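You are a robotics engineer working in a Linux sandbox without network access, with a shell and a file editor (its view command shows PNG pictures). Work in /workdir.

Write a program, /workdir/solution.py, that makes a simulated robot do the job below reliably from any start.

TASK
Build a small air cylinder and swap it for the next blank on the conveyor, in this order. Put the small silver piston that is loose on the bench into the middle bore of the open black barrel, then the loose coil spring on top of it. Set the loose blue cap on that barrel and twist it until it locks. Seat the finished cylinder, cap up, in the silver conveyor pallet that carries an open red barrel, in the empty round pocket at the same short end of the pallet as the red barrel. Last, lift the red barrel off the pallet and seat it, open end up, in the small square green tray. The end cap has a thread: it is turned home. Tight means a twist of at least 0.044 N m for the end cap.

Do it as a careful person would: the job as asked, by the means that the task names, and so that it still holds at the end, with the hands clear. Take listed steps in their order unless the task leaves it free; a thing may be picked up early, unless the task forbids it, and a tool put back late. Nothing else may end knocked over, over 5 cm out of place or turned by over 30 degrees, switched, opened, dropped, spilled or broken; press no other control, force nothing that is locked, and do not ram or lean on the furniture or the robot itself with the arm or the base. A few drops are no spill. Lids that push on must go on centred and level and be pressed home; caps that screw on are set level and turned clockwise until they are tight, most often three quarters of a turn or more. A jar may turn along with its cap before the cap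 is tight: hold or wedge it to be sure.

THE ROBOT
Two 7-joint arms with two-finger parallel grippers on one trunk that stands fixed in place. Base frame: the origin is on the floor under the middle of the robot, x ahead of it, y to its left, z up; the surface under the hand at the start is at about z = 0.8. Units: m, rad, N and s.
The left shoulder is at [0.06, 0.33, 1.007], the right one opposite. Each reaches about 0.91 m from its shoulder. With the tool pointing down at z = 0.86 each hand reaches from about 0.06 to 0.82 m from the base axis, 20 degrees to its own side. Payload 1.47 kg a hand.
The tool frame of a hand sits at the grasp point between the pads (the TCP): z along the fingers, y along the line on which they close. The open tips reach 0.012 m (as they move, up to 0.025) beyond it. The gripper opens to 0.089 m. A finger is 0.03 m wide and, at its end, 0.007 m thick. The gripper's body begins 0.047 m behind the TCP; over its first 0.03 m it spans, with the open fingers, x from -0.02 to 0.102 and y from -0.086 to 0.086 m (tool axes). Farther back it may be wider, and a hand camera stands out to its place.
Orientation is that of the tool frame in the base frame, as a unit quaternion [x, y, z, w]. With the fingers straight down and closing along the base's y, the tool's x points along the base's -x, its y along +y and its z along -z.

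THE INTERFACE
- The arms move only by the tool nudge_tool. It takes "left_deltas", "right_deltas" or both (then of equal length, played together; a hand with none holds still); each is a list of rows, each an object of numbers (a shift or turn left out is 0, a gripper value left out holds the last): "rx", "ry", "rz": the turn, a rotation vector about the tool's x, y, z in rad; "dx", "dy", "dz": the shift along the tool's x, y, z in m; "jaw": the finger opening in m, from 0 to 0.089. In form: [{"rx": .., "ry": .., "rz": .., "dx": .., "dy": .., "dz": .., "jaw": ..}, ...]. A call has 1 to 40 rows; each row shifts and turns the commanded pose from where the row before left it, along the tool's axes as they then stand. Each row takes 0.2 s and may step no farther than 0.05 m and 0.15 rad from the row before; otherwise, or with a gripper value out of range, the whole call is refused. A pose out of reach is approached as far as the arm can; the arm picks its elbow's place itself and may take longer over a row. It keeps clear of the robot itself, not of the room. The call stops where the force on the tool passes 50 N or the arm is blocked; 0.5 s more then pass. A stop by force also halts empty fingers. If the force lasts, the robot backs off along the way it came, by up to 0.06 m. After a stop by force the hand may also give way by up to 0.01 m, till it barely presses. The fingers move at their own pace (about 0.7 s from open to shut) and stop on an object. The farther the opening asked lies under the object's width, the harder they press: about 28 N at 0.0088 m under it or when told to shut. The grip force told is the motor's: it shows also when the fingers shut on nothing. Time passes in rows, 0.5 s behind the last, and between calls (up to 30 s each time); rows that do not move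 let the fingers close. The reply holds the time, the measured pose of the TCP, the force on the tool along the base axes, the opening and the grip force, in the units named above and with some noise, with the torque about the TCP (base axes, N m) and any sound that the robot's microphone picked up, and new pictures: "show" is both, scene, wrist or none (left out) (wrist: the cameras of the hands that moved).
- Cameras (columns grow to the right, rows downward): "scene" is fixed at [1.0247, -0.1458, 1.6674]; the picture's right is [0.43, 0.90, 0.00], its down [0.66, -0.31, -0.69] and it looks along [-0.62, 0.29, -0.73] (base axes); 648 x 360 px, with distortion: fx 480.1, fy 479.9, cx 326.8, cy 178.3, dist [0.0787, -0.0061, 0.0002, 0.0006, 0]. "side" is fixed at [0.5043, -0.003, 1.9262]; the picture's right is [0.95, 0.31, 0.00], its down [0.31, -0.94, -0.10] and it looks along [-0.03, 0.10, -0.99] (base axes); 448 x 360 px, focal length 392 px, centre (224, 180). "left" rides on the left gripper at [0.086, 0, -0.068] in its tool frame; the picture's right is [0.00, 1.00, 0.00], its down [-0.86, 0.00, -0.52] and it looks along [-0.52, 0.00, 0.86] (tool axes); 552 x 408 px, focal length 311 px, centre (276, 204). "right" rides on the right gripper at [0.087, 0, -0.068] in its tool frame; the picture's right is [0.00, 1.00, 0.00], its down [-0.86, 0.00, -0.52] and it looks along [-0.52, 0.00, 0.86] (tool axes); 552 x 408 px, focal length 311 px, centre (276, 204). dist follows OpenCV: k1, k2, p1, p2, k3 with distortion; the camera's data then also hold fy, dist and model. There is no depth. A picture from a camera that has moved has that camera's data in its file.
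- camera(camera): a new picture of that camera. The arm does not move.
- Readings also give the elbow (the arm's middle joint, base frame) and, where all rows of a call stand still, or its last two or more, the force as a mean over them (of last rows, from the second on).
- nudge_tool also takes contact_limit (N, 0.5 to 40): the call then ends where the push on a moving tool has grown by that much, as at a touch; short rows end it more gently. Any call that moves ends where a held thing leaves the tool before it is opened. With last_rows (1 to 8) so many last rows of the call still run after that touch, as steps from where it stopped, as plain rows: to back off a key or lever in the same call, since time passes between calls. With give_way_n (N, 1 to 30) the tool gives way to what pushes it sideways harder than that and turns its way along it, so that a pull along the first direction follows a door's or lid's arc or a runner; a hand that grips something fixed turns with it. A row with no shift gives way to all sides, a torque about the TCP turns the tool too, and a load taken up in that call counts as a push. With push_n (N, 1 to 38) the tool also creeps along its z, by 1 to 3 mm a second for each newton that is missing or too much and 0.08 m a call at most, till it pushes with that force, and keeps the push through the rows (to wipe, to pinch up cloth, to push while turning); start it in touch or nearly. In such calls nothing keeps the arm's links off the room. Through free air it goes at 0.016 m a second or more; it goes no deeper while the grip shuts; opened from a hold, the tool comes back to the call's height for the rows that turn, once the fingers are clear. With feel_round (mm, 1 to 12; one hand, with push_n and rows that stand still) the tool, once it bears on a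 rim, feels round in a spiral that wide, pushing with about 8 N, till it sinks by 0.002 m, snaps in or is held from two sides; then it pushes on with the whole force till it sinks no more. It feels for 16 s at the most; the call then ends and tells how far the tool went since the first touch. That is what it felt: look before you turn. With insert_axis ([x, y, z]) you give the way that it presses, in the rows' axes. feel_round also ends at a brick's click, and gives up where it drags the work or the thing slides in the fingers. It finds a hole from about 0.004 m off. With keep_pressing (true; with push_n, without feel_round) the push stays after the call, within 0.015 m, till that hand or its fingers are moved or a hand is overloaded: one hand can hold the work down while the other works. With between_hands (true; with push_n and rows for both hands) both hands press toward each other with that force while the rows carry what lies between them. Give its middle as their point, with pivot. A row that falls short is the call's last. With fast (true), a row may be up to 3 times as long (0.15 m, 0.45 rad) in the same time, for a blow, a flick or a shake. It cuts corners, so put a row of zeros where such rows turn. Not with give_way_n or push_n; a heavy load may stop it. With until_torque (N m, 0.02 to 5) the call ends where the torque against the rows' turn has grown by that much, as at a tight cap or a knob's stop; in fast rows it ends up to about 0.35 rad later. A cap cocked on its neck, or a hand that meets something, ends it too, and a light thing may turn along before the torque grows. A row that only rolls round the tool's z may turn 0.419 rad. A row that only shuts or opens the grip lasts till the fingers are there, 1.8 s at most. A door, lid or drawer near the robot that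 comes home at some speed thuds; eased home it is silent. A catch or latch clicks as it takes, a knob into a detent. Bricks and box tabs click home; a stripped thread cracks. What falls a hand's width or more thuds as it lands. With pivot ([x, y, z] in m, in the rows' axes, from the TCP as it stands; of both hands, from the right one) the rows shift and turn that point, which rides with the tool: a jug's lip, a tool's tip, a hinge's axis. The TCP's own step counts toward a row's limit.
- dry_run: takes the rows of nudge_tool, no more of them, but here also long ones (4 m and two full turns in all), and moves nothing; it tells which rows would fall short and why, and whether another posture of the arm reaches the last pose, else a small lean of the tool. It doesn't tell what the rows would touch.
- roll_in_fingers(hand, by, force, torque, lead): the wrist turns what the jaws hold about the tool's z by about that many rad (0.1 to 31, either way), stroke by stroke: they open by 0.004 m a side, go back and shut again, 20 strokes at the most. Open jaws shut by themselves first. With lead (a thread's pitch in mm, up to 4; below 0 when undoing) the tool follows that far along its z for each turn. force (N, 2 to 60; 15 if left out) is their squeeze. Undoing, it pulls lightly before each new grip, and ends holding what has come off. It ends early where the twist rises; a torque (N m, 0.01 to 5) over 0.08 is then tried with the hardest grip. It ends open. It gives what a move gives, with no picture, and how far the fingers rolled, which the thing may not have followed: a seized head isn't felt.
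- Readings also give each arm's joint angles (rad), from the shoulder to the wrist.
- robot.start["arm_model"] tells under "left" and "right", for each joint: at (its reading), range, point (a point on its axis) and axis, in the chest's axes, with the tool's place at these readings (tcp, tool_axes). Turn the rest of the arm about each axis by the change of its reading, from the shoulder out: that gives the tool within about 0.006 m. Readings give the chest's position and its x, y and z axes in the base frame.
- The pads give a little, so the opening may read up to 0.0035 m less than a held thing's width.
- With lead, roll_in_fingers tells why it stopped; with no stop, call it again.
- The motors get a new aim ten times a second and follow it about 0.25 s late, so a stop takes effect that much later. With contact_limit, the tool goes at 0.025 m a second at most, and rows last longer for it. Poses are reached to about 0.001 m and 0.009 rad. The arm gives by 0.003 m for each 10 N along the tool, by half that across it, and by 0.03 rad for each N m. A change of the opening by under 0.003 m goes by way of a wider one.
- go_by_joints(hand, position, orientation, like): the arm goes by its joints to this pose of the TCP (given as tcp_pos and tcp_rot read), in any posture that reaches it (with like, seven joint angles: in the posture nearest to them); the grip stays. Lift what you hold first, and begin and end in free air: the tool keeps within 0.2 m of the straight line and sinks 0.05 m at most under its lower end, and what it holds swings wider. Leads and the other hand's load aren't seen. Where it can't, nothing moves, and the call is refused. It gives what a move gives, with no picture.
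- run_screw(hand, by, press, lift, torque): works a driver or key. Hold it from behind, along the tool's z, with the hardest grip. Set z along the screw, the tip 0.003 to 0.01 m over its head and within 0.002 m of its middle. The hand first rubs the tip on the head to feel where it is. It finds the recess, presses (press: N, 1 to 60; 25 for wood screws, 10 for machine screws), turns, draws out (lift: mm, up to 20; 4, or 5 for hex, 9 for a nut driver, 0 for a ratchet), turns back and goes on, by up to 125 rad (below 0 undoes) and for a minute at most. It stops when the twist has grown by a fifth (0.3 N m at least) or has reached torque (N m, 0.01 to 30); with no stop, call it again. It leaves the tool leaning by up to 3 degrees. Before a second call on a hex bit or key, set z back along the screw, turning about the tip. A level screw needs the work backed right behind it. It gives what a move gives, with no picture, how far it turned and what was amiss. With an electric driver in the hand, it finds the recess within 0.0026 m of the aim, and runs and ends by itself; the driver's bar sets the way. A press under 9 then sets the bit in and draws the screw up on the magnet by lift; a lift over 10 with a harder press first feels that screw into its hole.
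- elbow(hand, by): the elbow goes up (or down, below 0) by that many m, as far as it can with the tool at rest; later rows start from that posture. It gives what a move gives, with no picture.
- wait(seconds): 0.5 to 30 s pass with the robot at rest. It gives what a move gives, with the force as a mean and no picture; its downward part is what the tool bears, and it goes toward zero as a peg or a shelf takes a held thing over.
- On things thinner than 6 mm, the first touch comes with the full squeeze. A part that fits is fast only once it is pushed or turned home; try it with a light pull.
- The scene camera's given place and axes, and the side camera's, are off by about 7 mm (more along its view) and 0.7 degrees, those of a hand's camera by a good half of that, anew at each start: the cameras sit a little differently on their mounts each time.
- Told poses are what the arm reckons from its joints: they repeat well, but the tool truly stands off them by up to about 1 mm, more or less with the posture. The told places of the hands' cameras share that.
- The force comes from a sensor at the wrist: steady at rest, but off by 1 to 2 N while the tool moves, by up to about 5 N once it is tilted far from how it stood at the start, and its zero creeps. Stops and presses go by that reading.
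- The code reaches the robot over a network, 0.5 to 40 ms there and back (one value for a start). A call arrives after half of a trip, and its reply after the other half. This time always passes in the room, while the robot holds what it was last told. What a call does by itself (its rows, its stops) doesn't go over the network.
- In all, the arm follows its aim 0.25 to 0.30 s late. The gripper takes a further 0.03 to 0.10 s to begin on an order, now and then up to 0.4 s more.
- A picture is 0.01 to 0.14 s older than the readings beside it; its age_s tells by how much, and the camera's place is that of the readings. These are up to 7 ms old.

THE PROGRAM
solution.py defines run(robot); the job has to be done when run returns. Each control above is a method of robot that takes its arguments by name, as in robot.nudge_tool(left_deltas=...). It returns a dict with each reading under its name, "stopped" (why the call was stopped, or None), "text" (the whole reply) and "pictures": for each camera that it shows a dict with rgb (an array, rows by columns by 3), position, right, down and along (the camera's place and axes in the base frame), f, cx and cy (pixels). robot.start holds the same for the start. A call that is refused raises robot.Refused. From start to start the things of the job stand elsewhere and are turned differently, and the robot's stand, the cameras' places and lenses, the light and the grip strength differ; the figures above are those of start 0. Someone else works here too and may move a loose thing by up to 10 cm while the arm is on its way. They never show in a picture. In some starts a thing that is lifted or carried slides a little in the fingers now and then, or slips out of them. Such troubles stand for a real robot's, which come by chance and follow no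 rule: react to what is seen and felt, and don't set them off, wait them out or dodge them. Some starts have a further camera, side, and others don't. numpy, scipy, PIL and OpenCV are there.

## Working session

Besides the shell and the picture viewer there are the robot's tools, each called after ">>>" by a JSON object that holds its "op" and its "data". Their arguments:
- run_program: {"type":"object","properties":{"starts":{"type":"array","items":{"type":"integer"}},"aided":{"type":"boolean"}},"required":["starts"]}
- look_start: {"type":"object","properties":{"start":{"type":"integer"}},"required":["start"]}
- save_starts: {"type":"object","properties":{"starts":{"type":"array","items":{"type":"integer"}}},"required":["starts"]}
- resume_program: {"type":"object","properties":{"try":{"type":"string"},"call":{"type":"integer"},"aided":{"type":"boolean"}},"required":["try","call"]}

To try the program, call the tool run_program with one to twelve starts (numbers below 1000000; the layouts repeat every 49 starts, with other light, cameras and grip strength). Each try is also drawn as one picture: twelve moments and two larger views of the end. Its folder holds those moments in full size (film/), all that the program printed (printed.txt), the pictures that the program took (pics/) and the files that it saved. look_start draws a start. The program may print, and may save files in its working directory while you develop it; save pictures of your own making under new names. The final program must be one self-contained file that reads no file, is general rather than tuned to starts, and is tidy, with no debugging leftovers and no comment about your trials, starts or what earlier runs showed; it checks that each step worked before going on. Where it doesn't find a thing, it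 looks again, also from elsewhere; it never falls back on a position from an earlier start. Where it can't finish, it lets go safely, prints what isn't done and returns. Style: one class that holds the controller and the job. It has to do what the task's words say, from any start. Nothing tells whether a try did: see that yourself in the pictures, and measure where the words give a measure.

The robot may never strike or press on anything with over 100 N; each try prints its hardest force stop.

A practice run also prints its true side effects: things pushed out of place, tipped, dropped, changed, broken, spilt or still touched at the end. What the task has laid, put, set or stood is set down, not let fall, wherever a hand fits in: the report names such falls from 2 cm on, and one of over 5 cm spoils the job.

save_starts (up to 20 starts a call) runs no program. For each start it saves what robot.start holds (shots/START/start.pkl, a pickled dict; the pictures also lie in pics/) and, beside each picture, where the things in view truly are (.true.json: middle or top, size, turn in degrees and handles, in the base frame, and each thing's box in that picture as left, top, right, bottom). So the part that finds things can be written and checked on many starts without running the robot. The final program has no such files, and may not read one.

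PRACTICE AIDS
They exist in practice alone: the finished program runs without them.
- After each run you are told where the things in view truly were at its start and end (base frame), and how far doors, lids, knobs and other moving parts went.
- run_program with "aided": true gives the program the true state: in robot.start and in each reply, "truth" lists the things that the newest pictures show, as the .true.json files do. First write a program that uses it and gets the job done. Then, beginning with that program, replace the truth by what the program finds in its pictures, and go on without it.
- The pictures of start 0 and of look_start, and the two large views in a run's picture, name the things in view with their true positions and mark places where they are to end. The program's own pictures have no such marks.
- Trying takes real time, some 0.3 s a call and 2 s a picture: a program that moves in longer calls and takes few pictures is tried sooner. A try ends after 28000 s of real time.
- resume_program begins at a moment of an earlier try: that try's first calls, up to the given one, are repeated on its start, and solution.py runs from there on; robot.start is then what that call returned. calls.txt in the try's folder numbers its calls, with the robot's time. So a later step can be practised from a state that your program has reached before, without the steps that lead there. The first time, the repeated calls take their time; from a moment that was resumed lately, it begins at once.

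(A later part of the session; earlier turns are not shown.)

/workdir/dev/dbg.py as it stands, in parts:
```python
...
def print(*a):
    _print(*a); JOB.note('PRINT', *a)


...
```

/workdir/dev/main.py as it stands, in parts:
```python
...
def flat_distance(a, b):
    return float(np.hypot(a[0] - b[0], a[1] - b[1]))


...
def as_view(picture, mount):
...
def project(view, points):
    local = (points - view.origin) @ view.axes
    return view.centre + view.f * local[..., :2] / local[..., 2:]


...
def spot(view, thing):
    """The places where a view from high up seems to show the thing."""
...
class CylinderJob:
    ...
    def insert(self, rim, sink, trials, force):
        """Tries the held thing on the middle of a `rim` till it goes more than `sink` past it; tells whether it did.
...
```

```bash
cd /workdir; ls runs/046_start108/pics | head -12; cat runs/046_start108/pics/$(ls runs/046_start108/pics | grep json | sed -n 6p); cat dev/dbg.py; cat dev/brief.py; cat dev/logsheet.py
```

```text
000_left.json
000_left.png
000_right.json
000_right.png
000_scene.json
000_scene.png
000_side.json
000_side.png
004_left.json
004_left.png
007_left.json
007_left.png
{"position": [0.246, 0.1201, 1.1375], "right": [-0.6074, 0.7944, -0.0003], "down": [0.681, 0.521, 0.5146], "along": [0.4089, 0.3124, -0.8574], "f": 311.2, "cx": 276.0, "cy": 204.0, "age_s": 0.029}

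import pickle, sys
np.set_printoptions(precision=4, suppress=True, linewidth=200)
TRUE = {'piston': 'small piston', 'spring': 'coil spring', 'cap': 'end cap', 'black barrel': 'narrow-bore barrel',
        'cylinder': 'narrow-bore barrel', 'red barrel': 'wide-bore barrel', 'tray': 'green sample tray', 'pocket': 'pallet 07 front left pocket'}
FITS = []
TRACE = (CYLINDER, BLANK)
_fit, _fit_mount, _print, _fit_toppled, _relief = fit, fit_mount, print, fit_toppled, relief


def fit_toppled(views, thing, *a):
    r = _fit_toppled(views, thing, *a); FITS.append(('lying', round(float(r[1]), 2))); return r


def relief(*a):
    r = _relief(*a); FITS.append(('relief', round(r, 3))); return r


def fit(views, thing, *a, **k):
    r = _fit(views, thing, *a, **k); FITS.append((thing.name, round(float(r[1]), 2))); return r


_fit_fallen, _shows_top = fit_fallen, shows_top


def fit_fallen(*a):
    r = _fit_fallen(*a); JOB.note('   fallen', r[0], round(float(r[1]), 3), r[2], 'own', [round(float(np.nanmean(from_above(v, tinted(v, a[1].colour), r[0], 0.035, 0.001))), 3) for v in a[0]]); return r


def shows_top(view, thing, middle, axis):
    face = np.mgrid[-0.011:0.011:15j, -0.011:0.011:15j].T @ np.linalg.svd([axis])[2][1:]
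    pixels = project(view, middle + thing.height / 2 * axis + face)
    r = _shows_top(view, thing, middle, axis)
    JOB.note('   face', r, float(np.mean(sample(tinted(view, 'blue'), pixels))), float(np.std(sample(np.log(view.rgb[..., 0] + 20), pixels)))); return r


def fit_mount(*a):
    r = _fit_mount(*a); JOB.note('mount', (r[0] * 1000).round(1), r[1], r[2]); return r


def print(*a):
    _print(*a); JOB.note('PRINT', *a)


def mm(v):
    return (np.array(v) * 1000).round(1)


class Dbg(CylinderJob):
    def __init__(self, robot):
        self.out = open('say.txt', 'w'); self.log = []; self.truth = {}; self.calls = 0; self.aim = np.zeros(3)
        super().__init__(robot)
        self.learn(robot.start)

    def learn(self, r):
        for t in r.get('truth', []) or []:
            k = (t['name'], 'top' in t); old = self.truth.get(k)
            if t.get('centre', [0, 0])[1] < -0.6 and t['centre'][0] > 0.68: continue
            self.truth[k] = t
            if old and t.get('centre', [0])[0] < 0.68 and old.get('centre', [0])[0] < 0.68 and 'pallet' not in t['name'] and 'centre' in t and 'tilt' in t and (np.linalg.norm(np.array(t['centre']) - old['centre']) > 0.004 or abs(t['tilt'] - old['tilt']) > 3):
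                self.note('      NOW', t['name'], t['centre'], 'tilt', t['tilt'], 'was', old['centre'])

    def note(self, *a):
        _print('%6.1f' % self.reading['time_s'], *[np.round(x, 4) if isinstance(x, (float, np.ndarray)) else x for x in a], file=self.out, flush=True)

    def state(self, tag):
        r, h = self.reading, self.hand
        self.note(tag, 'call', self.calls, h, r[h + '_tcp_pos'], 'F', r[h + '_ft_force'], 'jaw', r[h + '_opening'], r[h + '_grasp_force'], (r['stopped'] or '')[:130])

    def nudge(self, rows, **o):
        self.calls += 1
        try:
            return super().nudge(rows, **o)
        finally:
            extra = [l for l in self.reading['text'].split('\n') if l and not l.startswith(('left', 'right', 'time', 'chest', 'stopped', 'stops so far'))]
            st = self.reading['stopped']
            if (st and 'changed by as much' not in st and 'torque grew' not in st) or extra:
                self.state('STOP' if st else 'msg')
                if extra: self.note('   ', extra)

    def look(self):
        self.calls += 1
        r = self.robot.camera(camera=self.hand); self.learn(r)
        pic = r['pictures'][self.hand]
        f, names = sys._getframe(1), []
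        while f and f.f_code.co_name != 'complete':
            if f.f_code.co_name not in names + ['look_at', '<listcomp>', '<genexpr>', '<lambda>', 'find']: names.append(f.f_code.co_name)
            f = f.f_back
        tag = '<'.join(names[:3])
        self.log.append(dict(tag=tag, call=self.calls, hand=self.hand, pic={k: v for k, v in pic.items() if k != 'rgb'}, truth=dict(self.truth), mount=self.mount.get(self.hand), pose=self.pose(),
                             held=self.held and (self.held.thing.name, self.held.point.copy()), jaw=self.reading[self.hand + '_opening']))
        self.note('look', len(self.log) - 1, tag, 'call', self.calls)
        self.view = as_view(pic, self.mount.get(self.hand, np.zeros(6)))
        return self.view

    def off(self, thing, p):
        t = self.truth.get((TRUE[thing.name], False)) or self.truth.get((TRUE[thing.name], True))
        return ('off', mm((p - np.array(t.get('centre') or t['top']))[:2]), 'tilt', t.get('tilt')) if t else ()

    def search(self, thing):
        p = super().search(thing); self.note('   found', thing.name, p, *self.off(thing, p)); return p

    def overview(self, place, swing):
        self.note('   overview of', place, swing); return super().overview(place, swing)

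    def examine(self, thing, place):
        FITS.clear(); p = super().examine(thing, place)
        self.note('   located', thing.name, p, FITS[:4], *(self.off(thing, p) if p is not None else ())); return p

    def identify(self, thing, place):
        FITS.clear(); p = None
        try:
            p = super().identify(thing, place); return p
        finally:
            self.note('   located', thing.name, p, FITS[:4], *(self.off(thing, p) if p is not None else ()))

    def stand_up(self, thing, place, top):
        self.note('   stand up', thing.name, place, np.degrees(np.arctan2(top[1], top[0])).round(), *self.off(thing, place), 'yaw', self.truth.get((TRUE[thing.name], False), {}).get('yaw'))
        super().stand_up(thing, place, top)

    def follow_slide(self):
        before = self.held.point.copy(); super().follow_slide()
        if self.held.thing in TRACE:
            t = self.truth.get((TRUE[self.held.thing.name], False)) if 'truth' in self.robot.start else None
            self.note('   SLIDE', mm(self.pose()[1] @ (self.held.point - before)), *(('true-believed', mm(np.array(t['centre']) - self.held_base() - 0.0125 * UP), 'tilt', t['tilt']) if t else ()))

    def set_down(self):
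        self.state('set down'); super().set_down()

    def way_is_free(self, a, b):
        r = super().way_is_free(a, b); self.log[-1]['ends'] = (a, b); self.note('   way', r, crowding(self.view, a, b)); return r

    def roomiest(self, place, width, swings):
        r = super().roomiest(place, width, swings)
        if r != swings[0]: self.note('   roomiest', r, [round(clutter(self.view, place, width, self.stance(place, s)), 2) for s in swings])
        return r

    def centre(self, place, axes):
        self.aim = place; n = self.calls; super().centre(place, axes); self.note('   centred in', self.calls - n, mm((self.held_base() - place)[:2]))

    def lower(self, distance, force, step=0.001):
        r = super().lower(distance, force, step)
        if self.held and (r or step == 0.001):
            extra = ()
            self.note('   PECK', self.held.thing.name, r, 'z', mm(self.held_base()[2] - BENCH), 'drift', mm((self.held_base() - self.aim)[:2]), 'F', self.reading[self.hand + '_ft_force'], 'call', self.calls, *extra)
        return r

    def touch(self, *a, **k):
        r = super().touch(*a, **k); self.note('   top', r * 1000); return r

    def twist(self, *a):
        r = super().twist(*a); self.note('   twist', np.degrees(r), self.pose()[0], self.reading[self.hand + '_moment']); return r

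    def in_bore(self, thing):
        r = super().in_bore(thing); b = self.places[BARREL.name]
        self.note('   in bore', r, glint(self.view, b, *thing.shows) - glint(self.view, b, 0.0105, 0.023)); return r

    def pick(self, thing):
        super().pick(thing); self.state('PICKED ' + thing.name)

    def complete(self, step):
        self.note('STEP', 'call', self.calls, self.hand); return super().complete(step)

    def save(self):
        pickle.dump(self.log, open('log.pkl', 'wb'))


def run(robot):
    global JOB
    JOB = Dbg(robot)
    try:
        JOB.run()
    except Exception:
        import traceback; JOB.note(traceback.format_exc())
    finally:
        JOB.save()
"""one-paragraph digest of runs: python dev/brief.py 019"""
import sys,glob,re
for d in sorted(glob.glob(f'/workdir/runs/{sys.argv[1]}*'),key=lambda d:(d.split('/')[-1][:3],int(d.split('start')[-1]))):
    T=open(d+'/say.txt').read().split('\n'); out=[]; pecks={}; low=[]
    for l in T:
        if 'PECK' in l: w=l.split('PECK ')[1].split(); pecks.setdefault(w[0],[]).append(re.search(r' z (\S+)',l).group(1))
        if 'PRINT' in l or 'STOP' in l or 'msg' in l or "['" in l or 'Error' in l: out.append(l.strip()[:230])
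        if 'NOW' in l and int(l.split('tilt ')[1].split()[0])>3: out.append(l.strip())
        if 'SLIDE' in l and '[0. 0. 0.]' not in l: out.append(l.strip())
        if ' way ' in l and 'PRINT' not in l: pecks.setdefault('way',[]).append(l.split()[-1][:4])
        if '  top ' in l: pecks.setdefault('top',[]).append(l.split()[-1][:4])
        if 'twist' in l: pecks.setdefault('twist',[]).append(l.split()[2][:4])
        if 'in bore' in l: pecks.setdefault('bore',[]).append(l.split()[-1][:4])
        if 'mount' in l: pecks.setdefault('mount',[]).append(l.split()[-1][:4])
        if 'located' in l and 'None' not in l.split('[(')[0]:
            n,s=max([x for x in re.findall(r"\('([a-z ]+)', ([\d.-]+)\)",l) if x[0] not in('relief','lying')],key=lambda x:float(x[1]))
            if float(s)<(0.33 if n in('piston','spring') else 0.72): low.append(f'{n} {s}')
        m=re.search(r"'relief', ([\d.]+)",l)
        if m and float(m.group(1))>0.03: low.append('relief '+m.group(1))
    print(d.split('/')[-1],sum(' look ' in l for l in T),'pics',' '.join(f"{k}:{','.join(v)}" for k,v in pecks.items()),'LOW',low)
    for l in out[:int(sys.argv[2]) if len(sys.argv)>2 else 8]:
        if 'job is done' not in l and 'that is the' not in l: print('     ',l)
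    if 'job is done' not in ''.join(T): print('      ***** FAILED')
import pickle,sys,numpy as np,cv2
L=pickle.load(open(sys.argv[1],'rb'))
idx=[int(x) for x in sys.argv[2:]] or range(len(L))
ims=[]
for i in idx:
    im=L[i]['pic']['rgb'][:,:,::-1].copy()
    cv2.putText(im,f"{i} {L[i]['tag']}",(5,20),0,0.6,(0,255,255),2); ims.append(im)
n=3
while len(ims)%n: ims.append(ims[0]*0)
cv2.imwrite('pics/a.png',np.vstack([np.hstack(ims[i:i+n]) for i in range(0,len(ims),n)]))
```

```bash
cd /workdir; for d in runs/*_start10 runs/*_start59 ; do echo $d; tail -1 $d/calls.txt; grep -c Trouble $d/printed.txt; done; for d in runs/046_*; do echo $d $(tail -1 $d/calls.txt); done
```

```text
runs/021_start10
613 1002.8 s nudge_tool
10
runs/025_start10
274 419.4 s nudge_tool
1
runs/036_start59
316 507.4 s nudge_tool
1
runs/046_start100 311 464.4 s nudge_tool
runs/046_start101 380 564.7 s nudge_tool
runs/046_start102 348 542.7 s nudge_tool
runs/046_start103 330 486.4 s nudge_tool
runs/046_start104 339 499.5 s nudge_tool
runs/046_start105 310 453.8 s nudge_tool
runs/046_start106 314 462.6 s nudge_tool
runs/046_start107 321 522.7 s nudge_tool
runs/046_start108 761 1252.8 s nudge_tool
runs/046_start109 280 425.1 s nudge_tool
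runs/046_start110 349 521.2 s nudge_tool
runs/046_start111 307 471.4 s nudge_tool
```

```bash
cd /workdir; cat > dev/y1.py <<'EOF'
import sys, glob, json, numpy as np, cv2
sys.path.insert(0,'/workdir/dev')
import main as M
def load(d):
    out=[]
    for p in sorted(glob.glob(d+'/pics/*_left.png')+glob.glob(d+'/pics/*_right.png')):
        j=json.load(open(p[:-4]+'.json')); j['rgb']=cv2.imread(p)[:,:,::-1].copy()
        v=M.as_view(j,np.zeros(6)); v.name=p.split('/')[-1][:-4]; out.append(v)
    return out
if __name__=='__main__':
    V=load(sys.argv[1]); P=np.array([float(sys.argv[2]),float(sys.argv[3]),0.8])
    for v in V[:int(sys.argv[4])]:
        px=M.project(v,P+[0,0,0.01]); inside=0<px[0]<552 and 0<px[1]<408
        s=''
        if v.origin[2]>1.1:
            L=M.spot(v,M.PISTON)
            s=' '.join(f"{'*' if M.flat_distance(l.place,P)<0.02 else ''}({l.place[0]:.3f},{l.place[1]:.3f}):{l.score:.2f}" for l in L)
        print(v.name,v.origin.round(2),'in' if inside else '--',px.round(),s)
EOF
python dev/y1.py runs/046_start108 0.51 -0.211 175
```

```text
000_left [0.27 0.15 1.3 ] in [ 65. 176.] (0.360,0.206):0.45 (0.572,0.468):0.29 (0.451,-0.216):0.28 (0.709,0.143):0.25 (0.664,0.142):0.24
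000_right [ 0.28 -0.15  1.27] in [237. 182.] (0.455,-0.224):0.57 *(0.514,-0.211):0.42 (0.539,-0.360):0.37 (0.643,-0.360):0.33 (0.544,-0.257):0.28
004_left [0.32 0.   1.14] in [  9. 109.] (0.406,0.287):0.24 *(0.496,-0.200):0.17 (0.373,0.162):0.16 (0.709,0.140):0.15
007_left [0.25 0.12 1.14] -- [-186.   28.] (0.512,0.141):0.26 (0.320,0.244):0.23 (0.573,0.207):0.23 (0.321,0.171):0.19 (0.641,0.531):0.19
011_right [ 0.36 -0.12  1.14] in [316. 184.] (0.455,-0.224):0.63 (0.538,-0.360):0.40 *(0.513,-0.213):0.38 (0.572,-0.421):0.20 (0.536,-0.264):0.20
014_right [0.35 0.03 1.04] in [ 29. 234.] 
017_right [0.35 0.07 0.96] -- [-112.  308.] 
020_right [0.42 0.1  0.97] in [215. 403.] 
024_right [0.49 0.14 0.96] in [520. 389.] 
026_right [0.51 0.09 1.04] in [438. 293.] 
041_right [0.41 0.08 0.95] -- [-28. 355.] 
046_right [ 0.54 -0.08  1.11] in [427.  67.] (0.449,-0.223):0.34 *(0.508,-0.213):0.20 (0.544,-0.259):0.16
051_right [ 0.38 -0.12  1.11] in [324. 180.] (0.455,-0.224):0.54 (0.538,-0.359):0.37 *(0.513,-0.213):0.29 (0.571,-0.425):0.21 (0.641,-0.359):0.19
057_right [ 0.56 -0.15  1.11] in [297. 111.] (0.452,-0.225):0.58 (0.540,-0.359):0.35 *(0.508,-0.213):0.31 (0.604,-0.435):0.31 (0.643,-0.359):0.28
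061_right [ 0.52 -0.16  0.95] in [340. 119.] 
064_right [ 0.41 -0.15  0.95] in [367. 240.] 
066_right [ 0.43 -0.19  0.95] in [383. 157.] 
073_left [0.6  0.03 1.14] -- [ 593. -224.] (0.620,0.136):0.17 (0.528,0.134):0.16
076_left [ 0.39 -0.02  1.04] -- [-80.  33.] 
079_left [0.37 0.02 0.96] -- [-370.   43.] 
082_left [0.44 0.02 0.97] -- [-1297. -6167.] 
085_left [0.52 0.02 0.96] -- [1205. -573.] 
087_left [ 0.47 -0.    1.04] -- [ 673. -369.] 
102_left [0.41 0.04 0.95] -- [-678. -244.] 
107_left [0.54 0.03 1.11] -- [ 595. -324.] 
111_left [0.47 0.02 1.11] -- [  -5. -402.] (0.518,0.135):0.19 (0.600,0.010):0.17 (0.565,0.135):0.16 (0.435,0.289):0.16 (0.480,0.273):0.15
117_left [0.64 0.07 1.11] -- [671.  -6.] (0.580,0.001):0.15
121_left [0.6  0.08 0.95] -- [1723. -640.] 
124_left [0.49 0.06 0.95] -- [-131427. -240606.] 
126_left [0.51 0.1  0.95] -- [2109. 4104.] 
137_left [0.41 0.05 1.14] -- [ -67. -105.] (0.605,-0.016):0.16 (0.516,0.139):0.16 (0.562,0.140):0.15
139_left [0.6  0.03 1.14] -- [ 587. -213.] 
145_right [0.64 0.08 1.14] in [301. 274.] (0.450,-0.226):0.48 (0.541,-0.355):0.20 (0.545,-0.473):0.18 (0.548,-0.253):0.18
147_right [0.46 0.07 1.14] in [ 82. 185.] (0.452,-0.227):0.28 (0.644,-0.357):0.25 (0.541,-0.254):0.20 (0.540,-0.357):0.19 (1.010,-0.064):0.18
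153_left [0.61 0.02 1.14] -- [ 596. -188.] (0.589,0.008):0.28 (0.668,0.135):0.16
155_left [ 0.46 -0.06  1.14] -- [ 91. -32.] (0.612,-0.146):0.19 (0.480,0.265):0.18 (0.519,0.131):0.18 (0.591,0.013):0.16 (0.657,-0.154):0.15
159_left [0.41 0.04 0.95] -- [-705. -259.] 
163_left [ 0.48 -0.05  1.11] -- [ 146. -271.] (0.433,0.303):0.16 (0.620,0.022):0.15
168_left [ 0.54 -0.11  1.11] -- [ 270. -179.] (0.709,-0.124):0.22
172_left [ 0.7  -0.03  1.11] in [517. 144.] *(0.508,-0.214):0.25 (0.454,-0.223):0.22 (0.628,-0.105):0.18 (0.592,-0.013):0.18 (0.583,0.011):0.17
176_left [ 0.67 -0.03  0.95] -- [798. 125.] 
179_left [ 0.56 -0.07  0.95] -- [  256. -1337.] 
181_left [ 0.58 -0.02  0.95] -- [  231. -4969.] 
189_left [ 0.47 -0.06  1.14] -- [ 90. -32.] (0.566,0.131):0.19 (0.598,-0.159):0.18 (0.660,-0.101):0.18 (0.482,0.267):0.17 (0.520,0.131):0.17
191_left [0.65 0.02 1.14] -- [ 610. -126.] (0.586,0.008):0.23 (0.308,0.136):0.17
194_left [0.18 0.08 1.14] -- [-52. 202.] (0.273,0.218):0.34 (0.525,0.187):0.20 (0.336,0.327):0.17
197_left [0.35 0.09 1.14] -- [  349. -1241.] (0.391,0.223):0.23 (0.422,0.328):0.20
199_left [ 0.63 -0.09  1.14] -- [471. -53.] (0.408,0.301):0.27 (0.597,0.020):0.15
201_left [0.29 0.13 1.14] -- [-231.  -79.] (0.603,0.211):0.30 (0.353,0.251):0.25 (0.561,0.142):0.21 (0.351,0.177):0.20 (0.663,0.140):0.20
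203_left [0.71 0.11 1.14] -- [755. -97.] (0.719,0.509):0.39 (0.658,0.201):0.22 (0.796,0.377):0.21 (0.678,0.497):0.20 (0.528,0.138):0.17
205_left [0.65 0.03 1.14] -- [ 634. -141.] (0.586,0.007):0.22 (0.613,0.155):0.16
208_left [ 0.21 -0.03  1.14] in [ 95. 242.] (0.450,-0.220):0.25 (0.241,0.021):0.20 (0.350,0.270):0.20 (0.609,0.138):0.17 *(0.508,-0.209):0.17
210_left [0.45 0.15 1.14] -- [ 795. -834.] (0.353,0.157):0.38 (0.500,0.557):0.38 (0.468,0.189):0.26 (0.496,0.508):0.15
212_left [0.23 0.09 1.14] -- [-106.  120.] (0.310,0.221):0.23 (0.511,0.140):0.18 (0.562,0.189):0.18 (0.361,0.329):0.18
214_left [0.36 0.1  1.14] -- [-167. -130.] (0.613,0.140):0.23 (0.654,0.194):0.22 (0.404,0.228):0.21 (0.428,0.333):0.17
216_left [ 0.42 -0.06  1.14] in [89. 33.] (0.536,-0.255):0.27 *(0.509,-0.209):0.20 (0.461,0.251):0.17 (0.611,-0.147):0.16 (0.598,-0.251):0.16
219_left [0.5  0.12 1.14] -- [ 731. -573.] (0.505,0.172):0.27
221_left [0.4  0.08 1.14] -- [-133. -153.] (0.429,0.217):0.18 (0.561,0.143):0.18 (0.679,0.185):0.17 (0.615,0.139):0.15
223_left [0.6  0.02 1.14] -- [ 589. -219.] 
225_left [0.25 0.15 1.14] -- [-284.  -83.] (0.322,0.192):0.30 (0.680,0.560):0.25 (0.662,0.141):0.22 (0.326,0.266):0.20 (0.613,0.140):0.20
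228_left [0.4  0.07 1.14] -- [ 416. -857.] (0.443,0.269):0.17 (0.431,0.207):0.16 (0.081,0.252):0.15
230_left [0.33 0.18 1.14] -- [-429. -473.] (0.380,0.216):0.31 (0.608,0.528):0.31 (0.407,0.375):0.24 (0.382,0.290):0.19 (0.509,0.090):0.18
232_left [0.47 0.11 1.14] -- [ 668. -663.] (0.482,0.594):0.22
234_left [0.46 0.14 1.14] -- [-248. -545.] (0.724,0.217):0.28 (0.925,0.471):0.25 (0.473,0.184):0.23 (0.954,0.491):0.19 (0.586,0.605):0.16
236_left [0.57 0.08 1.14] -- [ 656. -338.] 
239_left [ 0.59 -0.03  1.14] -- [ 500. -170.] (0.590,0.011):0.32 (0.416,0.290):0.18 (0.620,0.129):0.17 (0.574,0.129):0.16
241_left [0.39 0.1  1.14] -- [  525. -1021.] (0.431,0.242):0.18 (0.426,0.156):0.17 (0.083,0.257):0.15
246_right [ 0.27 -0.18  1.14] in [429. 179.] (0.453,-0.225):0.58 (0.581,-0.413):0.26 *(0.513,-0.212):0.24 (0.536,-0.360):0.21 (0.530,-0.266):0.20
252_left [0.7  0.03 1.14] -- [657. -71.] (0.583,0.007):0.19 (0.353,0.135):0.16
254_left [0.43 0.06 1.14] -- [ 434. -678.] (0.450,0.197):0.21 (0.086,0.251):0.16
256_left [0.34 0.1  1.14] -- [-181. -115.] (0.389,0.233):0.26 (0.415,0.332):0.23 (0.641,0.198):0.21 (0.565,0.140):0.20 (0.383,0.158):0.18
261_right [ 0.47 -0.18  1.14] in [291.  70.] *(0.511,-0.212):0.45 (0.540,-0.361):0.42 (0.644,-0.360):0.41 (0.453,-0.222):0.34 (0.542,-0.267):0.31
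264_right [ 0.61 -0.11  1.14] in [274. 163.] (0.541,-0.359):0.37 (0.451,-0.224):0.34 (0.644,-0.358):0.31 (0.547,-0.263):0.29 (0.597,-0.444):0.24
267_left [0.49 0.13 1.14] -- [ 737. -646.] (0.470,0.575):0.26 (0.493,0.174):0.20
269_left [0.38 0.08 1.14] -- [-142. -138.] (0.437,0.320):0.19 (0.421,0.218):0.18 (0.561,0.143):0.17 (0.615,0.139):0.16 (0.671,0.186):0.16
271_left [0.35 0.36 1.14] -- [ 4418. 17535.] (0.584,0.374):0.31 (0.392,0.405):0.27 (0.422,0.467):0.21 (0.526,0.374):0.19 (0.152,0.659):0.16
274_left [0.53 0.11 1.14] -- [ 707. -482.] (0.521,0.156):0.21
276_left [0.41 0.07 1.14] -- [-104. -144.] (0.441,0.206):0.20 (0.562,0.142):0.18 (0.605,-0.017):0.15 (0.609,0.142):0.15
278_left [0.54 0.1  1.14] -- [ 681. -440.] 
280_left [0.52 0.36 1.14] -- [ 3570. 22838.] (0.439,0.373):0.30 (0.509,0.468):0.24 (0.764,0.622):0.16
283_left [0.62 0.08 1.14] -- [ 687. -220.] (0.586,0.184):0.19 (0.530,0.139):0.16
285_left [0.31 0.08 1.14] -- [-113.   13.] (0.366,0.214):0.30 (0.403,0.324):0.21 (0.619,0.184):0.16
288_left [0.33 0.13 1.14] -- [-239. -166.] (0.379,0.179):0.23 (0.631,0.212):0.23 (0.610,0.576):0.22 (0.378,0.252):0.21 (0.411,0.357):0.20
290_left [ 0.38 -0.14  1.14] -- [ 118. -137.] (0.450,0.310):0.27 (0.436,0.210):0.26
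292_left [0.46 0.06 1.14] -- [ 506. -584.] 
294_left [0.37 0.19 1.14] -- [-437. -643.] (0.569,0.522):0.35 (0.413,0.220):0.30 (0.413,0.293):0.23 (0.435,0.386):0.18 (0.667,0.222):0.16
296_left [0.51 0.12 1.14] -- [ 715. -544.] (0.509,0.166):0.19
299_left [ 0.6  -0.12  1.14] -- [425. -39.] (0.413,0.306):0.32 (0.528,-0.039):0.18 (0.527,0.008):0.15
301_left [0.34 0.19 1.14] -- [-447. -523.] (0.386,0.219):0.30 (0.602,0.524):0.30 (0.416,0.386):0.22 (0.388,0.294):0.19 (0.511,0.090):0.17
304_left [ 0.59 -0.03  1.14] -- [ 505. -170.] (0.590,0.012):0.30 (0.416,0.291):0.22 (0.620,0.130):0.19 (0.574,0.130):0.17 (0.667,0.130):0.17
306_left [0.4  0.08 1.14] -- [-127. -152.] (0.432,0.212):0.27 (0.682,0.181):0.16
308_left [0.45 0.15 1.14] -- [ 814. -882.] (0.502,0.557):0.37 (0.351,0.158):0.32 (0.466,0.189):0.26
311_left [0.23 0.09 1.14] -- [-102.  124.] (0.308,0.222):0.32 (0.560,0.190):0.21 (0.511,0.140):0.18 (0.361,0.336):0.17
313_left [0.39 0.11 1.14] -- [  532. -1037.] (0.430,0.245):0.20 (0.082,0.257):0.17 (0.425,0.159):0.17
315_left [ 0.4  -0.05  1.14] in [75. 54.] *(0.509,-0.209):0.27 (0.534,-0.254):0.26 (0.449,0.257):0.18 (0.448,0.299):0.17 (0.599,-0.233):0.16
319_left [0.66 0.16 1.14] -- [ 816. -180.] (0.728,0.447):0.36 (0.319,0.546):0.34 (0.618,0.226):0.30 (0.407,0.469):0.22 (0.615,0.198):0.22
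321_left [0.52 0.12 1.14] -- [-164. -625.] (1.016,0.471):0.45 (0.766,0.206):0.27 (0.876,0.488):0.24 (0.896,0.509):0.23 (0.440,0.588):0.21
323_left [ 0.4  -0.09  1.14] in [121.  85.] *(0.508,-0.208):0.31 (0.452,-0.219):0.30 (0.533,-0.256):0.26 (0.613,0.388):0.21 (0.580,0.388):0.19
326_right [ 0.61 -0.11  1.14] in [276. 161.] (0.456,-0.225):0.34 (0.541,-0.358):0.30 (0.644,-0.358):0.27 (0.547,-0.262):0.27 (0.608,-0.419):0.22
328_right [ 0.47 -0.22  1.14] -- [302. -39.] (0.453,-0.223):0.37 (0.538,-0.360):0.26 (0.540,-0.402):0.19
332_right [0.29 0.18 1.14] in [  8. 249.] (0.351,0.209):0.28 (0.605,0.236):0.23 (0.355,0.278):0.20 (0.624,0.494):0.18 (0.394,0.380):0.18
334_right [0.33 0.32 1.14] in [365. 366.] (0.266,0.283):0.49 (0.319,0.269):0.24 (0.376,0.315):0.20 (0.427,-0.063):0.16 (0.514,0.094):0.15
336_right [0.14 0.27 1.14] -- [-30. 308.] (0.470,0.210):0.38 (0.241,0.277):0.28 (0.313,0.421):0.22 (0.450,0.214):0.18 (0.235,0.061):0.17
340_right [ 0.67 -0.22  1.14] in [189. 148.] (0.448,-0.223):0.43 *(0.507,-0.211):0.36 (0.644,-0.361):0.36 (0.541,-0.361):0.30 (0.586,-0.421):0.22
343_left [0.56 0.11 1.14] -- [ 721. -379.] (0.546,0.160):0.17 (0.553,0.198):0.15
346_left [0.71 0.15 1.14] -- [ 789. -100.] (0.718,0.480):0.41 (0.676,0.462):0.30 (0.275,0.559):0.27 (0.393,0.261):0.25 (0.796,0.344):0.21
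348_left [0.3  0.16 1.14] -- [-317. -220.] (0.362,0.270):0.30 (0.359,0.197):0.30 (0.634,0.553):0.27 (0.599,0.225):0.25 (0.397,0.368):0.24
350_left [0.49 0.5  1.14] -- [1096.   -6.] (0.433,0.386):0.24 (0.104,0.396):0.20 (-0.031,0.359):0.17 (0.382,0.408):0.15 (0.319,0.410):0.15
352_left [0.44 0.08 1.14] -- [ 545. -720.] (0.508,0.618):0.17 (0.459,0.212):0.15
354_left [0.47 0.18 1.14] -- [ 906. -784.] (0.486,0.534):0.40 (0.424,0.156):0.27 (0.365,0.177):0.27 (0.480,0.208):0.24 (0.505,0.249):0.15
356_left [0.38 0.11 1.14] -- [-200. -205.] (0.664,0.201):0.31 (0.438,0.345):0.30 (0.614,0.140):0.21 (0.413,0.164):0.19 (0.416,0.237):0.17
358_left [0.69 0.47 1.14] -- [997.  73.] (0.598,0.525):0.32 (0.521,0.389):0.18 (0.310,0.457):0.17 (0.131,0.393):0.17 (0.420,0.717):0.16
361_left [ 0.47 -0.06  1.14] -- [ 88. -36.] (0.519,0.130):0.20 (0.590,0.012):0.20 (0.481,0.265):0.18 (0.656,-0.155):0.17 (0.566,0.131):0.16
363_left [0.6  0.01 1.14] -- [ 576. -197.] (0.589,0.008):0.29 (0.668,0.134):0.15
365_left [ 0.46 -0.06  1.14] -- [ 91. -29.] (0.566,0.131):0.20 (0.480,0.254):0.19 (0.598,-0.159):0.19 (0.519,0.131):0.19
367_left [0.6  0.01 1.14] -- [ 579. -200.] (0.590,0.008):0.25
369_left [ 0.63 -0.09  1.14] -- [469. -52.] (0.409,0.301):0.25 (0.599,0.020):0.17 (0.591,-0.009):0.15 (0.439,0.463):0.15
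371_left [ 0.46 -0.06  1.14] -- [ 91. -32.] (0.612,-0.147):0.21 (0.519,0.130):0.21 (0.480,0.264):0.19 (0.621,0.023):0.15
374_left [0.65 0.02 1.14] -- [ 615. -121.] (0.585,0.008):0.21
376_left [0.33 0.18 1.14] -- [-418. -463.] (0.610,0.529):0.32 (0.381,0.216):0.28 (0.413,0.382):0.22 (0.772,0.249):0.16 (0.510,0.090):0.16
380_left [ 0.21 -0.03  1.14] in [ 95. 242.] (0.350,0.271):0.21 (0.450,-0.219):0.20 *(0.508,-0.208):0.18 (0.241,0.022):0.16 (0.521,-0.252):0.16
382_left [0.47 0.11 1.14] -- [ 673. -677.] (0.483,0.154):0.19 (0.481,0.594):0.18
384_left [0.37 0.07 1.14] -- [-113.  -75.] (0.411,0.208):0.22 (0.438,0.326):0.18 (0.513,0.142):0.17
386_left [0.5  0.1  1.14] -- [ 671. -543.] 
388_left [ 0.42 -0.06  1.14] in [87. 31.] (0.535,-0.255):0.27 (0.459,0.251):0.19 *(0.508,-0.210):0.18 (0.611,-0.105):0.18 (0.598,-0.159):0.18
390_left [ 0.59 -0.03  1.14] -- [ 499. -170.] (0.591,0.012):0.27 (0.417,0.291):0.20 (0.594,-0.013):0.17 (0.620,0.130):0.17 (0.574,0.130):0.16
392_left [0.57 0.16 1.14] -- [ 828. -401.] (0.550,0.194):0.27 (0.552,0.223):0.22 (0.428,0.165):0.20 (0.449,0.473):0.16
394_left [0.45 0.1  1.14] -- [-151. -311.] (0.948,0.517):0.27 (0.461,0.226):0.25 (0.715,0.193):0.20 (0.665,0.139):0.18 (0.611,0.023):0.16
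397_left [0.25 0.15 1.14] -- [-285.  -85.] (0.322,0.192):0.28 (0.681,0.561):0.27 (0.662,0.140):0.25 (0.573,0.223):0.22 (0.510,0.143):0.22
399_left [0.4  0.07 1.14] -- [ 411. -827.] (0.431,0.208):0.27 (0.444,0.269):0.15
401_left [0.33 0.11 1.14] -- [-201. -108.] (0.412,0.348):0.23 (0.377,0.167):0.22 (0.629,0.204):0.21 (0.564,0.140):0.19 (0.381,0.251):0.17
403_left [0.56 0.13 1.14] -- [ 758. -389.] (0.548,0.173):0.19 (0.555,0.208):0.18
405_left [0.46 0.14 1.14] -- [-250. -545.] (0.472,0.185):0.26 (0.938,0.478):0.24 (0.723,0.218):0.23 (0.955,0.490):0.19 (0.611,0.022):0.19
407_left [0.57 0.08 1.14] -- [ 661. -343.] 
409_left [0.6  0.03 1.14] -- [ 598. -225.] 
411_left [0.46 0.05 1.14] -- [ 469. -570.] 
414_right [ 0.27 -0.18  1.14] in [431. 180.] (0.453,-0.225):0.55 *(0.513,-0.211):0.27 (0.536,-0.359):0.26 (0.581,-0.414):0.21 (0.584,-0.477):0.18
417_right [0.29 0.18 1.14] in [  4. 247.] (0.353,0.215):0.25 (0.395,0.383):0.20 (0.620,0.488):0.20 (0.654,0.532):0.20 (0.607,0.240):0.19
419_right [0.33 0.32 1.14] in [365. 366.] (0.267,0.282):0.46 (0.320,0.268):0.25 (0.377,0.314):0.20 (0.515,-0.180):0.17 (0.428,-0.063):0.16
421_right [0.15 0.28 1.14] -- [ -3. 319.] (0.476,0.217):0.27 (0.254,0.280):0.26 (0.456,0.218):0.21 (0.317,0.424):0.19 (0.259,0.348):0.19
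426_right [ 0.47 -0.18  1.14] in [292.  71.] *(0.511,-0.212):0.46 (0.540,-0.361):0.43 (0.455,-0.226):0.37 (0.643,-0.360):0.31 (0.541,-0.267):0.27
428_right [ 0.61 -0.11  1.14] in [276. 163.] (0.455,-0.225):0.41 (0.540,-0.359):0.40 (0.643,-0.359):0.29 (0.546,-0.262):0.28 (0.607,-0.419):0.22
431_left [0.57 0.12 1.14] -- [ 744. -366.] (0.555,0.203):0.18 (0.559,0.167):0.16
433_left [0.46 0.12 1.14] -- [-195. -425.] (0.721,0.206):0.25 (0.938,0.495):0.21 (0.470,0.170):0.20 (0.665,0.141):0.19 (0.611,0.140):0.17
436_left [0.35 0.36 1.14] -- [ 4033. 16034.] (0.582,0.375):0.32 (0.387,0.411):0.25 (0.421,0.467):0.21 (0.525,0.374):0.15 (0.151,0.660):0.15
440_left [0.56 0.06 1.14] -- [ 615. -331.] (0.526,0.138):0.15
442_left [0.65 0.03 1.14] -- [ 627. -136.] (0.586,0.007):0.21
444_left [0.71 0.05 1.14] -- [679. -71.] (0.582,0.005):0.22 (0.793,0.441):0.19 (0.535,0.136):0.15
446_left [0.52 0.36 1.14] -- [ 3058. 18610.] (0.509,0.468):0.32 (0.441,0.373):0.26
448_left [0.22 0.17 1.14] -- [-338. -107.] (0.302,0.203):0.31 (0.703,0.545):0.25 (0.659,0.141):0.21 (0.543,0.231):0.20 (0.294,0.273):0.20
450_left [0.38 0.08 1.14] -- [ 395. -997.] (0.438,0.329):0.31 (0.417,0.216):0.22 (-0.053,0.493):0.16
452_left [0.31 0.12 1.14] -- [-215.  -98.] (0.403,0.352):0.24 (0.370,0.246):0.23 (0.368,0.172):0.23 (0.620,0.207):0.22 (0.562,0.141):0.20
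454_left [ 0.38 -0.14  1.14] -- [ 117. -138.] (0.451,0.310):0.28 (0.436,0.210):0.23
456_left [0.45 0.05 1.14] -- [ 456. -610.] (0.459,0.193):0.16 (0.517,0.138):0.16 (0.066,0.392):0.16
458_left [0.33 0.11 1.14] -- [-205. -122.] (0.634,0.203):0.25 (0.414,0.348):0.21 (0.382,0.166):0.21 (0.609,0.141):0.19 (0.580,0.533):0.18
460_left [0.37 0.21 1.14] -- [-520. -790.] (0.575,0.508):0.36 (0.406,0.305):0.25 (0.407,0.232):0.24 (0.427,0.387):0.20 (0.564,0.476):0.16
462_left [ 0.6  -0.12  1.14] -- [422. -41.] (0.413,0.306):0.31
465_left [0.34 0.19 1.14] -- [-452. -526.] (0.602,0.525):0.32 (0.384,0.219):0.28 (0.415,0.385):0.24 (0.510,0.091):0.19 (0.384,0.292):0.19
467_left [0.48 0.11 1.14] -- [ 681. -645.] (0.487,0.157):0.19 (0.477,0.586):0.18 (0.477,0.532):0.17
469_left [0.51 0.13 1.14] -- [ 753. -573.] (0.507,0.176):0.22 (0.322,0.150):0.18 (0.453,0.570):0.17
471_left [0.45 0.15 1.14] -- [ 795. -853.] (0.503,0.555):0.37 (0.350,0.158):0.36 (0.463,0.189):0.27 (0.499,0.506):0.15
473_left [0.23 0.09 1.14] -- [-102.  124.] (0.307,0.222):0.25 (0.559,0.190):0.25 (0.361,0.336):0.20 (0.511,0.139):0.17
475_left [0.36 0.1  1.14] -- [-169. -117.] (0.651,0.196):0.25 (0.425,0.334):0.23 (0.400,0.230):0.19 (0.567,0.140):0.18 (0.613,0.140):0.17
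477_left [0.4  0.08 1.14] -- [-139. -164.] (0.432,0.221):0.24 (0.682,0.188):0.21
479_left [0.66 0.16 1.14] -- [ 824. -188.] (0.730,0.446):0.41 (0.319,0.546):0.28 (0.612,0.226):0.23 (0.406,0.470):0.23 (0.617,0.198):0.22
481_left [0.66 0.09 1.14] -- [ 709. -162.] (0.728,0.523):0.17
483_left [ 0.59 -0.03  1.14] -- [ 501. -171.] (0.591,0.012):0.28 (0.667,0.130):0.21 (0.621,0.130):0.20 (0.574,0.129):0.20 (0.417,0.290):0.19
485_left [0.37 0.19 1.14] -- [-453. -658.] (0.570,0.523):0.34 (0.411,0.221):0.29 (0.414,0.295):0.24 (0.435,0.387):0.17 (0.553,0.479):0.16
488_right [ 0.47 -0.22  1.14] -- [300. -39.] (0.540,-0.355):0.29 (0.453,-0.223):0.28 (0.542,-0.416):0.16
491_right [0.29 0.34 1.14] in [366. 377.] (0.234,0.294):0.53 (0.343,0.326):0.29 (0.286,0.280):0.29 (0.259,-0.205):0.25 (0.115,0.289):0.18
493_right [0.2  0.33 1.14] in [218. 388.] (0.282,0.319):0.30 (0.225,0.273):0.20 (0.290,0.390):0.18 (0.425,-0.064):0.16 (0.232,0.054):0.15
499_left [0.37 0.07 1.14] -- [-111.  -82.] (0.438,0.328):0.24 (0.413,0.210):0.21 (0.512,0.142):0.17 (0.663,0.180):0.15 (0.613,0.138):0.15
502_right [ 0.67 -0.22  1.14] in [190. 147.] (0.540,-0.360):0.38 (0.447,-0.222):0.38 *(0.506,-0.211):0.35 (0.644,-0.360):0.35 (0.585,-0.424):0.24
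504_right [ 0.41 -0.11  1.14] in [277. 162.] (0.456,-0.224):0.48 (0.539,-0.359):0.33 *(0.512,-0.213):0.29 (0.538,-0.262):0.27 (0.643,-0.358):0.21
508_right [0.41 0.08 0.95] -- [-27. 354.] 
```

```bash
cd /workdir; cat > dev/y2.py <<'EOF'
import sys,glob,cv2,numpy as np
d=sys.argv[1]; ims=[]
for n in sys.argv[2:]:
    p=glob.glob(f'{d}/pics/{int(n):03d}_[lr]*.png')[0]; im=cv2.imread(p); cv2.putText(im,n,(5,20),0,0.7,(0,255,255),2); ims.append(im)
while len(ims)%3: ims.append(ims[0]*0)
cv2.imwrite('pics/a.png',np.vstack([np.hstack(ims[i:i+3]) for i in range(0,len(ims),3)]))
EOF
python dev/y2.py runs/046_start108 11 111 121 126 176 181; ls runs/046_start101/pics | grep png | tr '\n' ' '
```

```text
000_left.png 000_right.png 000_scene.png 000_side.png 004_left.png 007_left.png 010_left.png 013_left.png 015_left.png 018_left.png 020_left.png 035_left.png 040_left.png 045_left.png 049_left.png 052_left.png 054_left.png 059_left.png 063_left.png 067_left.png 072_left.png 077_left.png 081_left.png 084_left.png 086_left.png 103_left.png 110_left.png 112_left.png 117_left.png 121_left.png 126_left.png 128_left.png 131_left.png 153_left.png 159_left.png 162_left.png 165_left.png 170_left.png 174_left.png 190_left.png 216_left.png 218_left.png 239_left.png 242_left.png 244_left.png 264_left.png 288_left.png 290_left.png 316_left.png 333_left.png 343_left.png 347_left.png 356_left.png 358_left.png 361_left.png 370_left.png 375_left.png 380_left.png 391_right.png 396_left.png 399_left.png 414_left.png 418_left.png 423_left.png 
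```

View /workdir/pics/a.png

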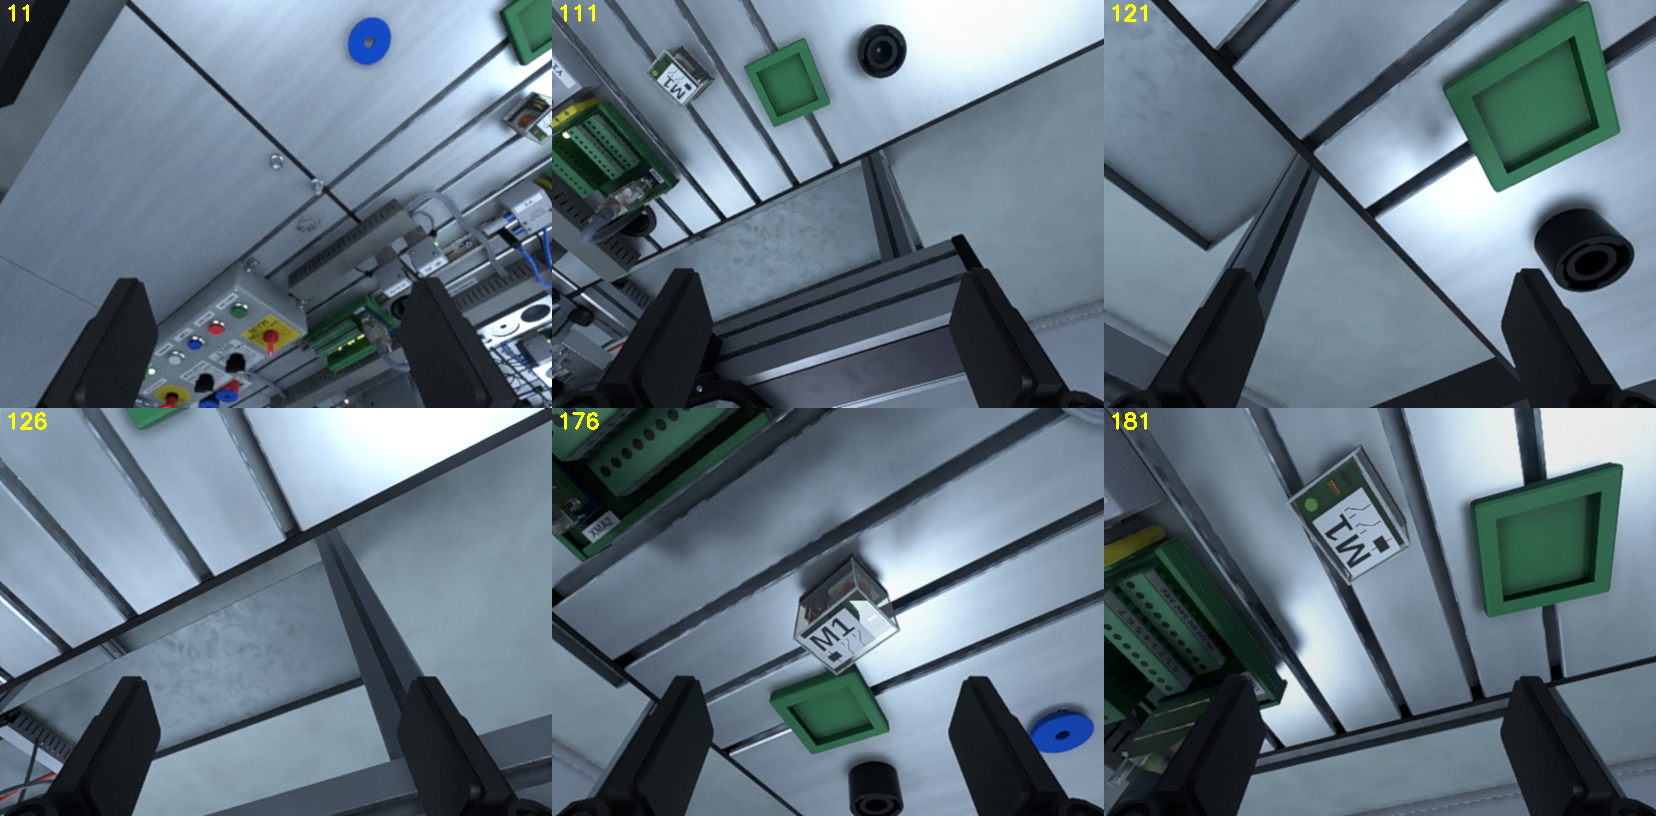

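```bash
cd /workdir; python dev/y2.py runs/046_start101 218 239 242 244 264 288 290 316 333; python - <<'EOF'
import cv2
im=cv2.imread('pics/a.png'); cv2.imwrite('pics/a.png',cv2.resize(im,None,fx=0.85,fy=0.85,interpolation=cv2.INTER_AREA))
EOF
grep -n camera runs/046_start101/calls.txt | sed -n 38,50p | tr '\n' ';'
```

```text
185:185 250.5 s camera;204:204 276.5 s camera;207:207 278.5 s camera;209:209 279.8 s camera;227:227 305.4 s camera;249:249 342.8 s camera;251:251 344.1 s camera;275:275 379.8 s camera;291:291 409.6 s camera;300:300 431.8 s camera;304:304 439.4 s camera;312:312 449.2 s camera;314:314 450.8 s camera;
```

View /workdir/pics/a.png

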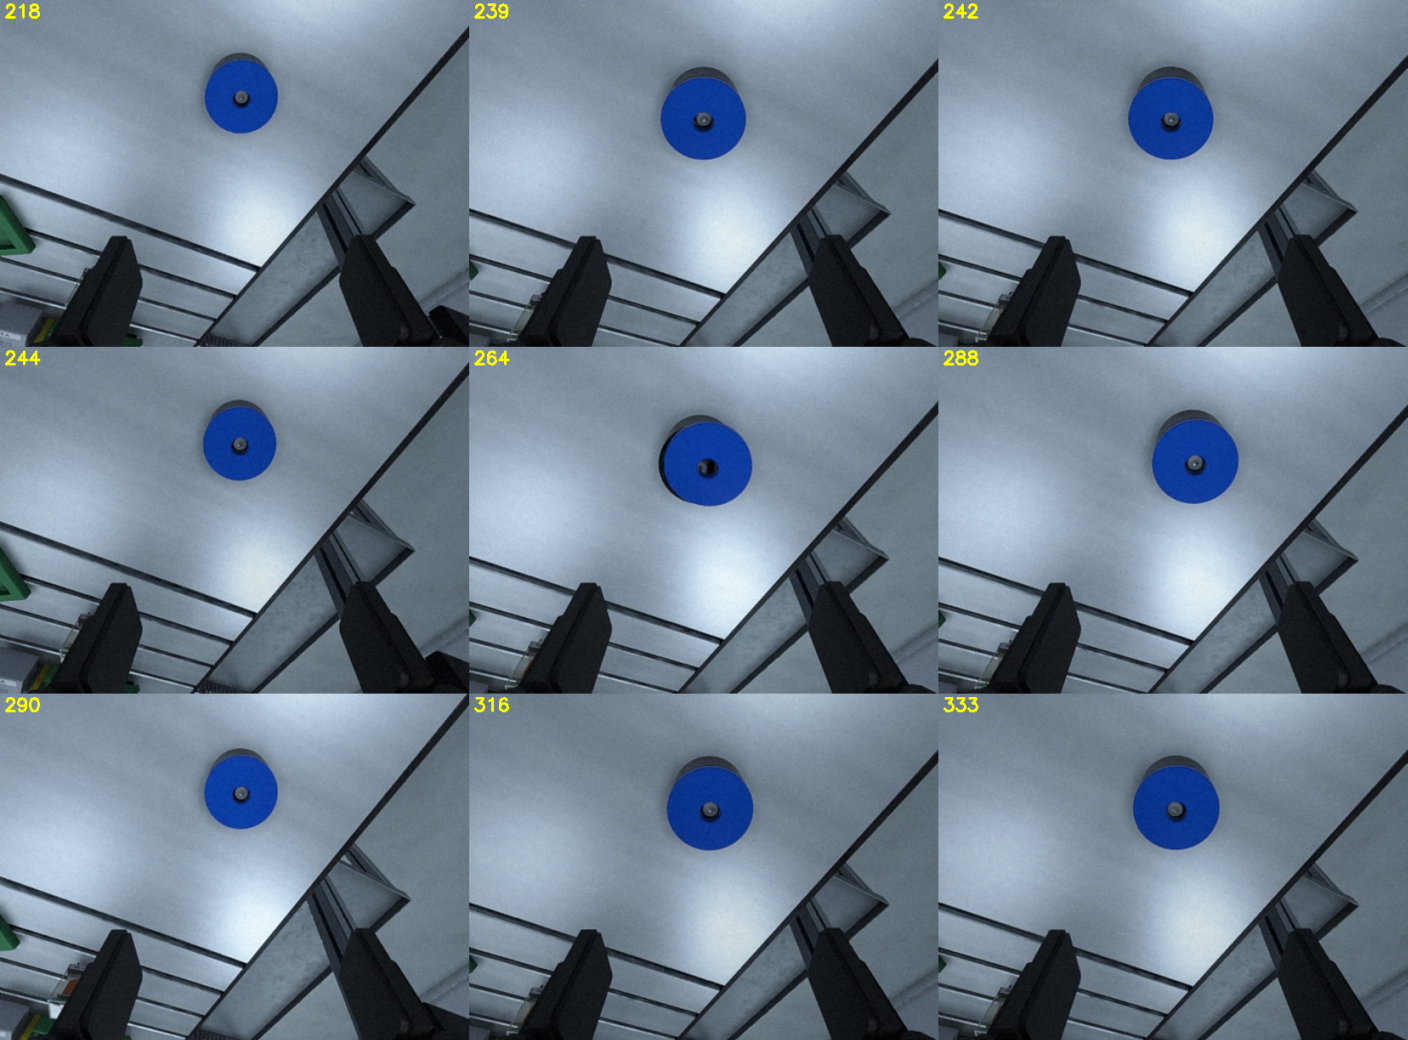

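```bash
cd /workdir; cp dev/main.py dev/main_v11.py; cat dev/main.py dev/dbg.py > solution.py; cat > dev/y3.py <<'EOF'
import sys, glob, json, pickle, os, numpy as np, cv2
sys.path.insert(0,'/workdir/dev')
import main as M
from y1 import load
from multiprocessing import Pool
def one(d):
    try: L=pickle.load(open(d+'/log.pkl','rb'))
    except Exception: return None
    T={}
    for e in L:
        for k,t in e['truth'].items():
            if 'centre' in t and t['centre'][0]<0.68 and t['centre'][2]<0.83: T.setdefault(k[0],np.array(t['centre']))
    if not all(n in T for n in('small piston','coil spring','narrow-bore barrel')): return None
    V=load(d); 
    if len(V)!=len(L)+2: return None
    n=next((i for i,e in enumerate(L) if not e['tag'].startswith('overview')),0)
    views=V[:2]+V[2:2+n]
    return dict(d=d,T=T,leads=[[(l.place,float(l.score)) for l in M.spot(v,M.PISTON)] for v in views])
if __name__=='__main__':
    D=[d for d in sorted(glob.glob('/workdir/runs/0[234]*')) if d.split('/')[-1][:3]>='025' and os.path.exists(d+'/log.pkl') and os.path.exists(d+'/pics/000_left.png')]
    seen={}
    for d in D: seen[int(d.split('start')[-1])]=d
    print(len(D),len(seen),os.cpu_count())
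    with Pool(4) as p: R=[r for r in p.map(one,list(seen.values())) if r]
    pickle.dump(R,open('/workdir/dev/rank.pkl','wb')); print(len(R))
EOF
time python dev/y3.py
```

```text
113 76 2
76
real	2m41.526s
user	4m50.738s
sys	0m17.899s
```

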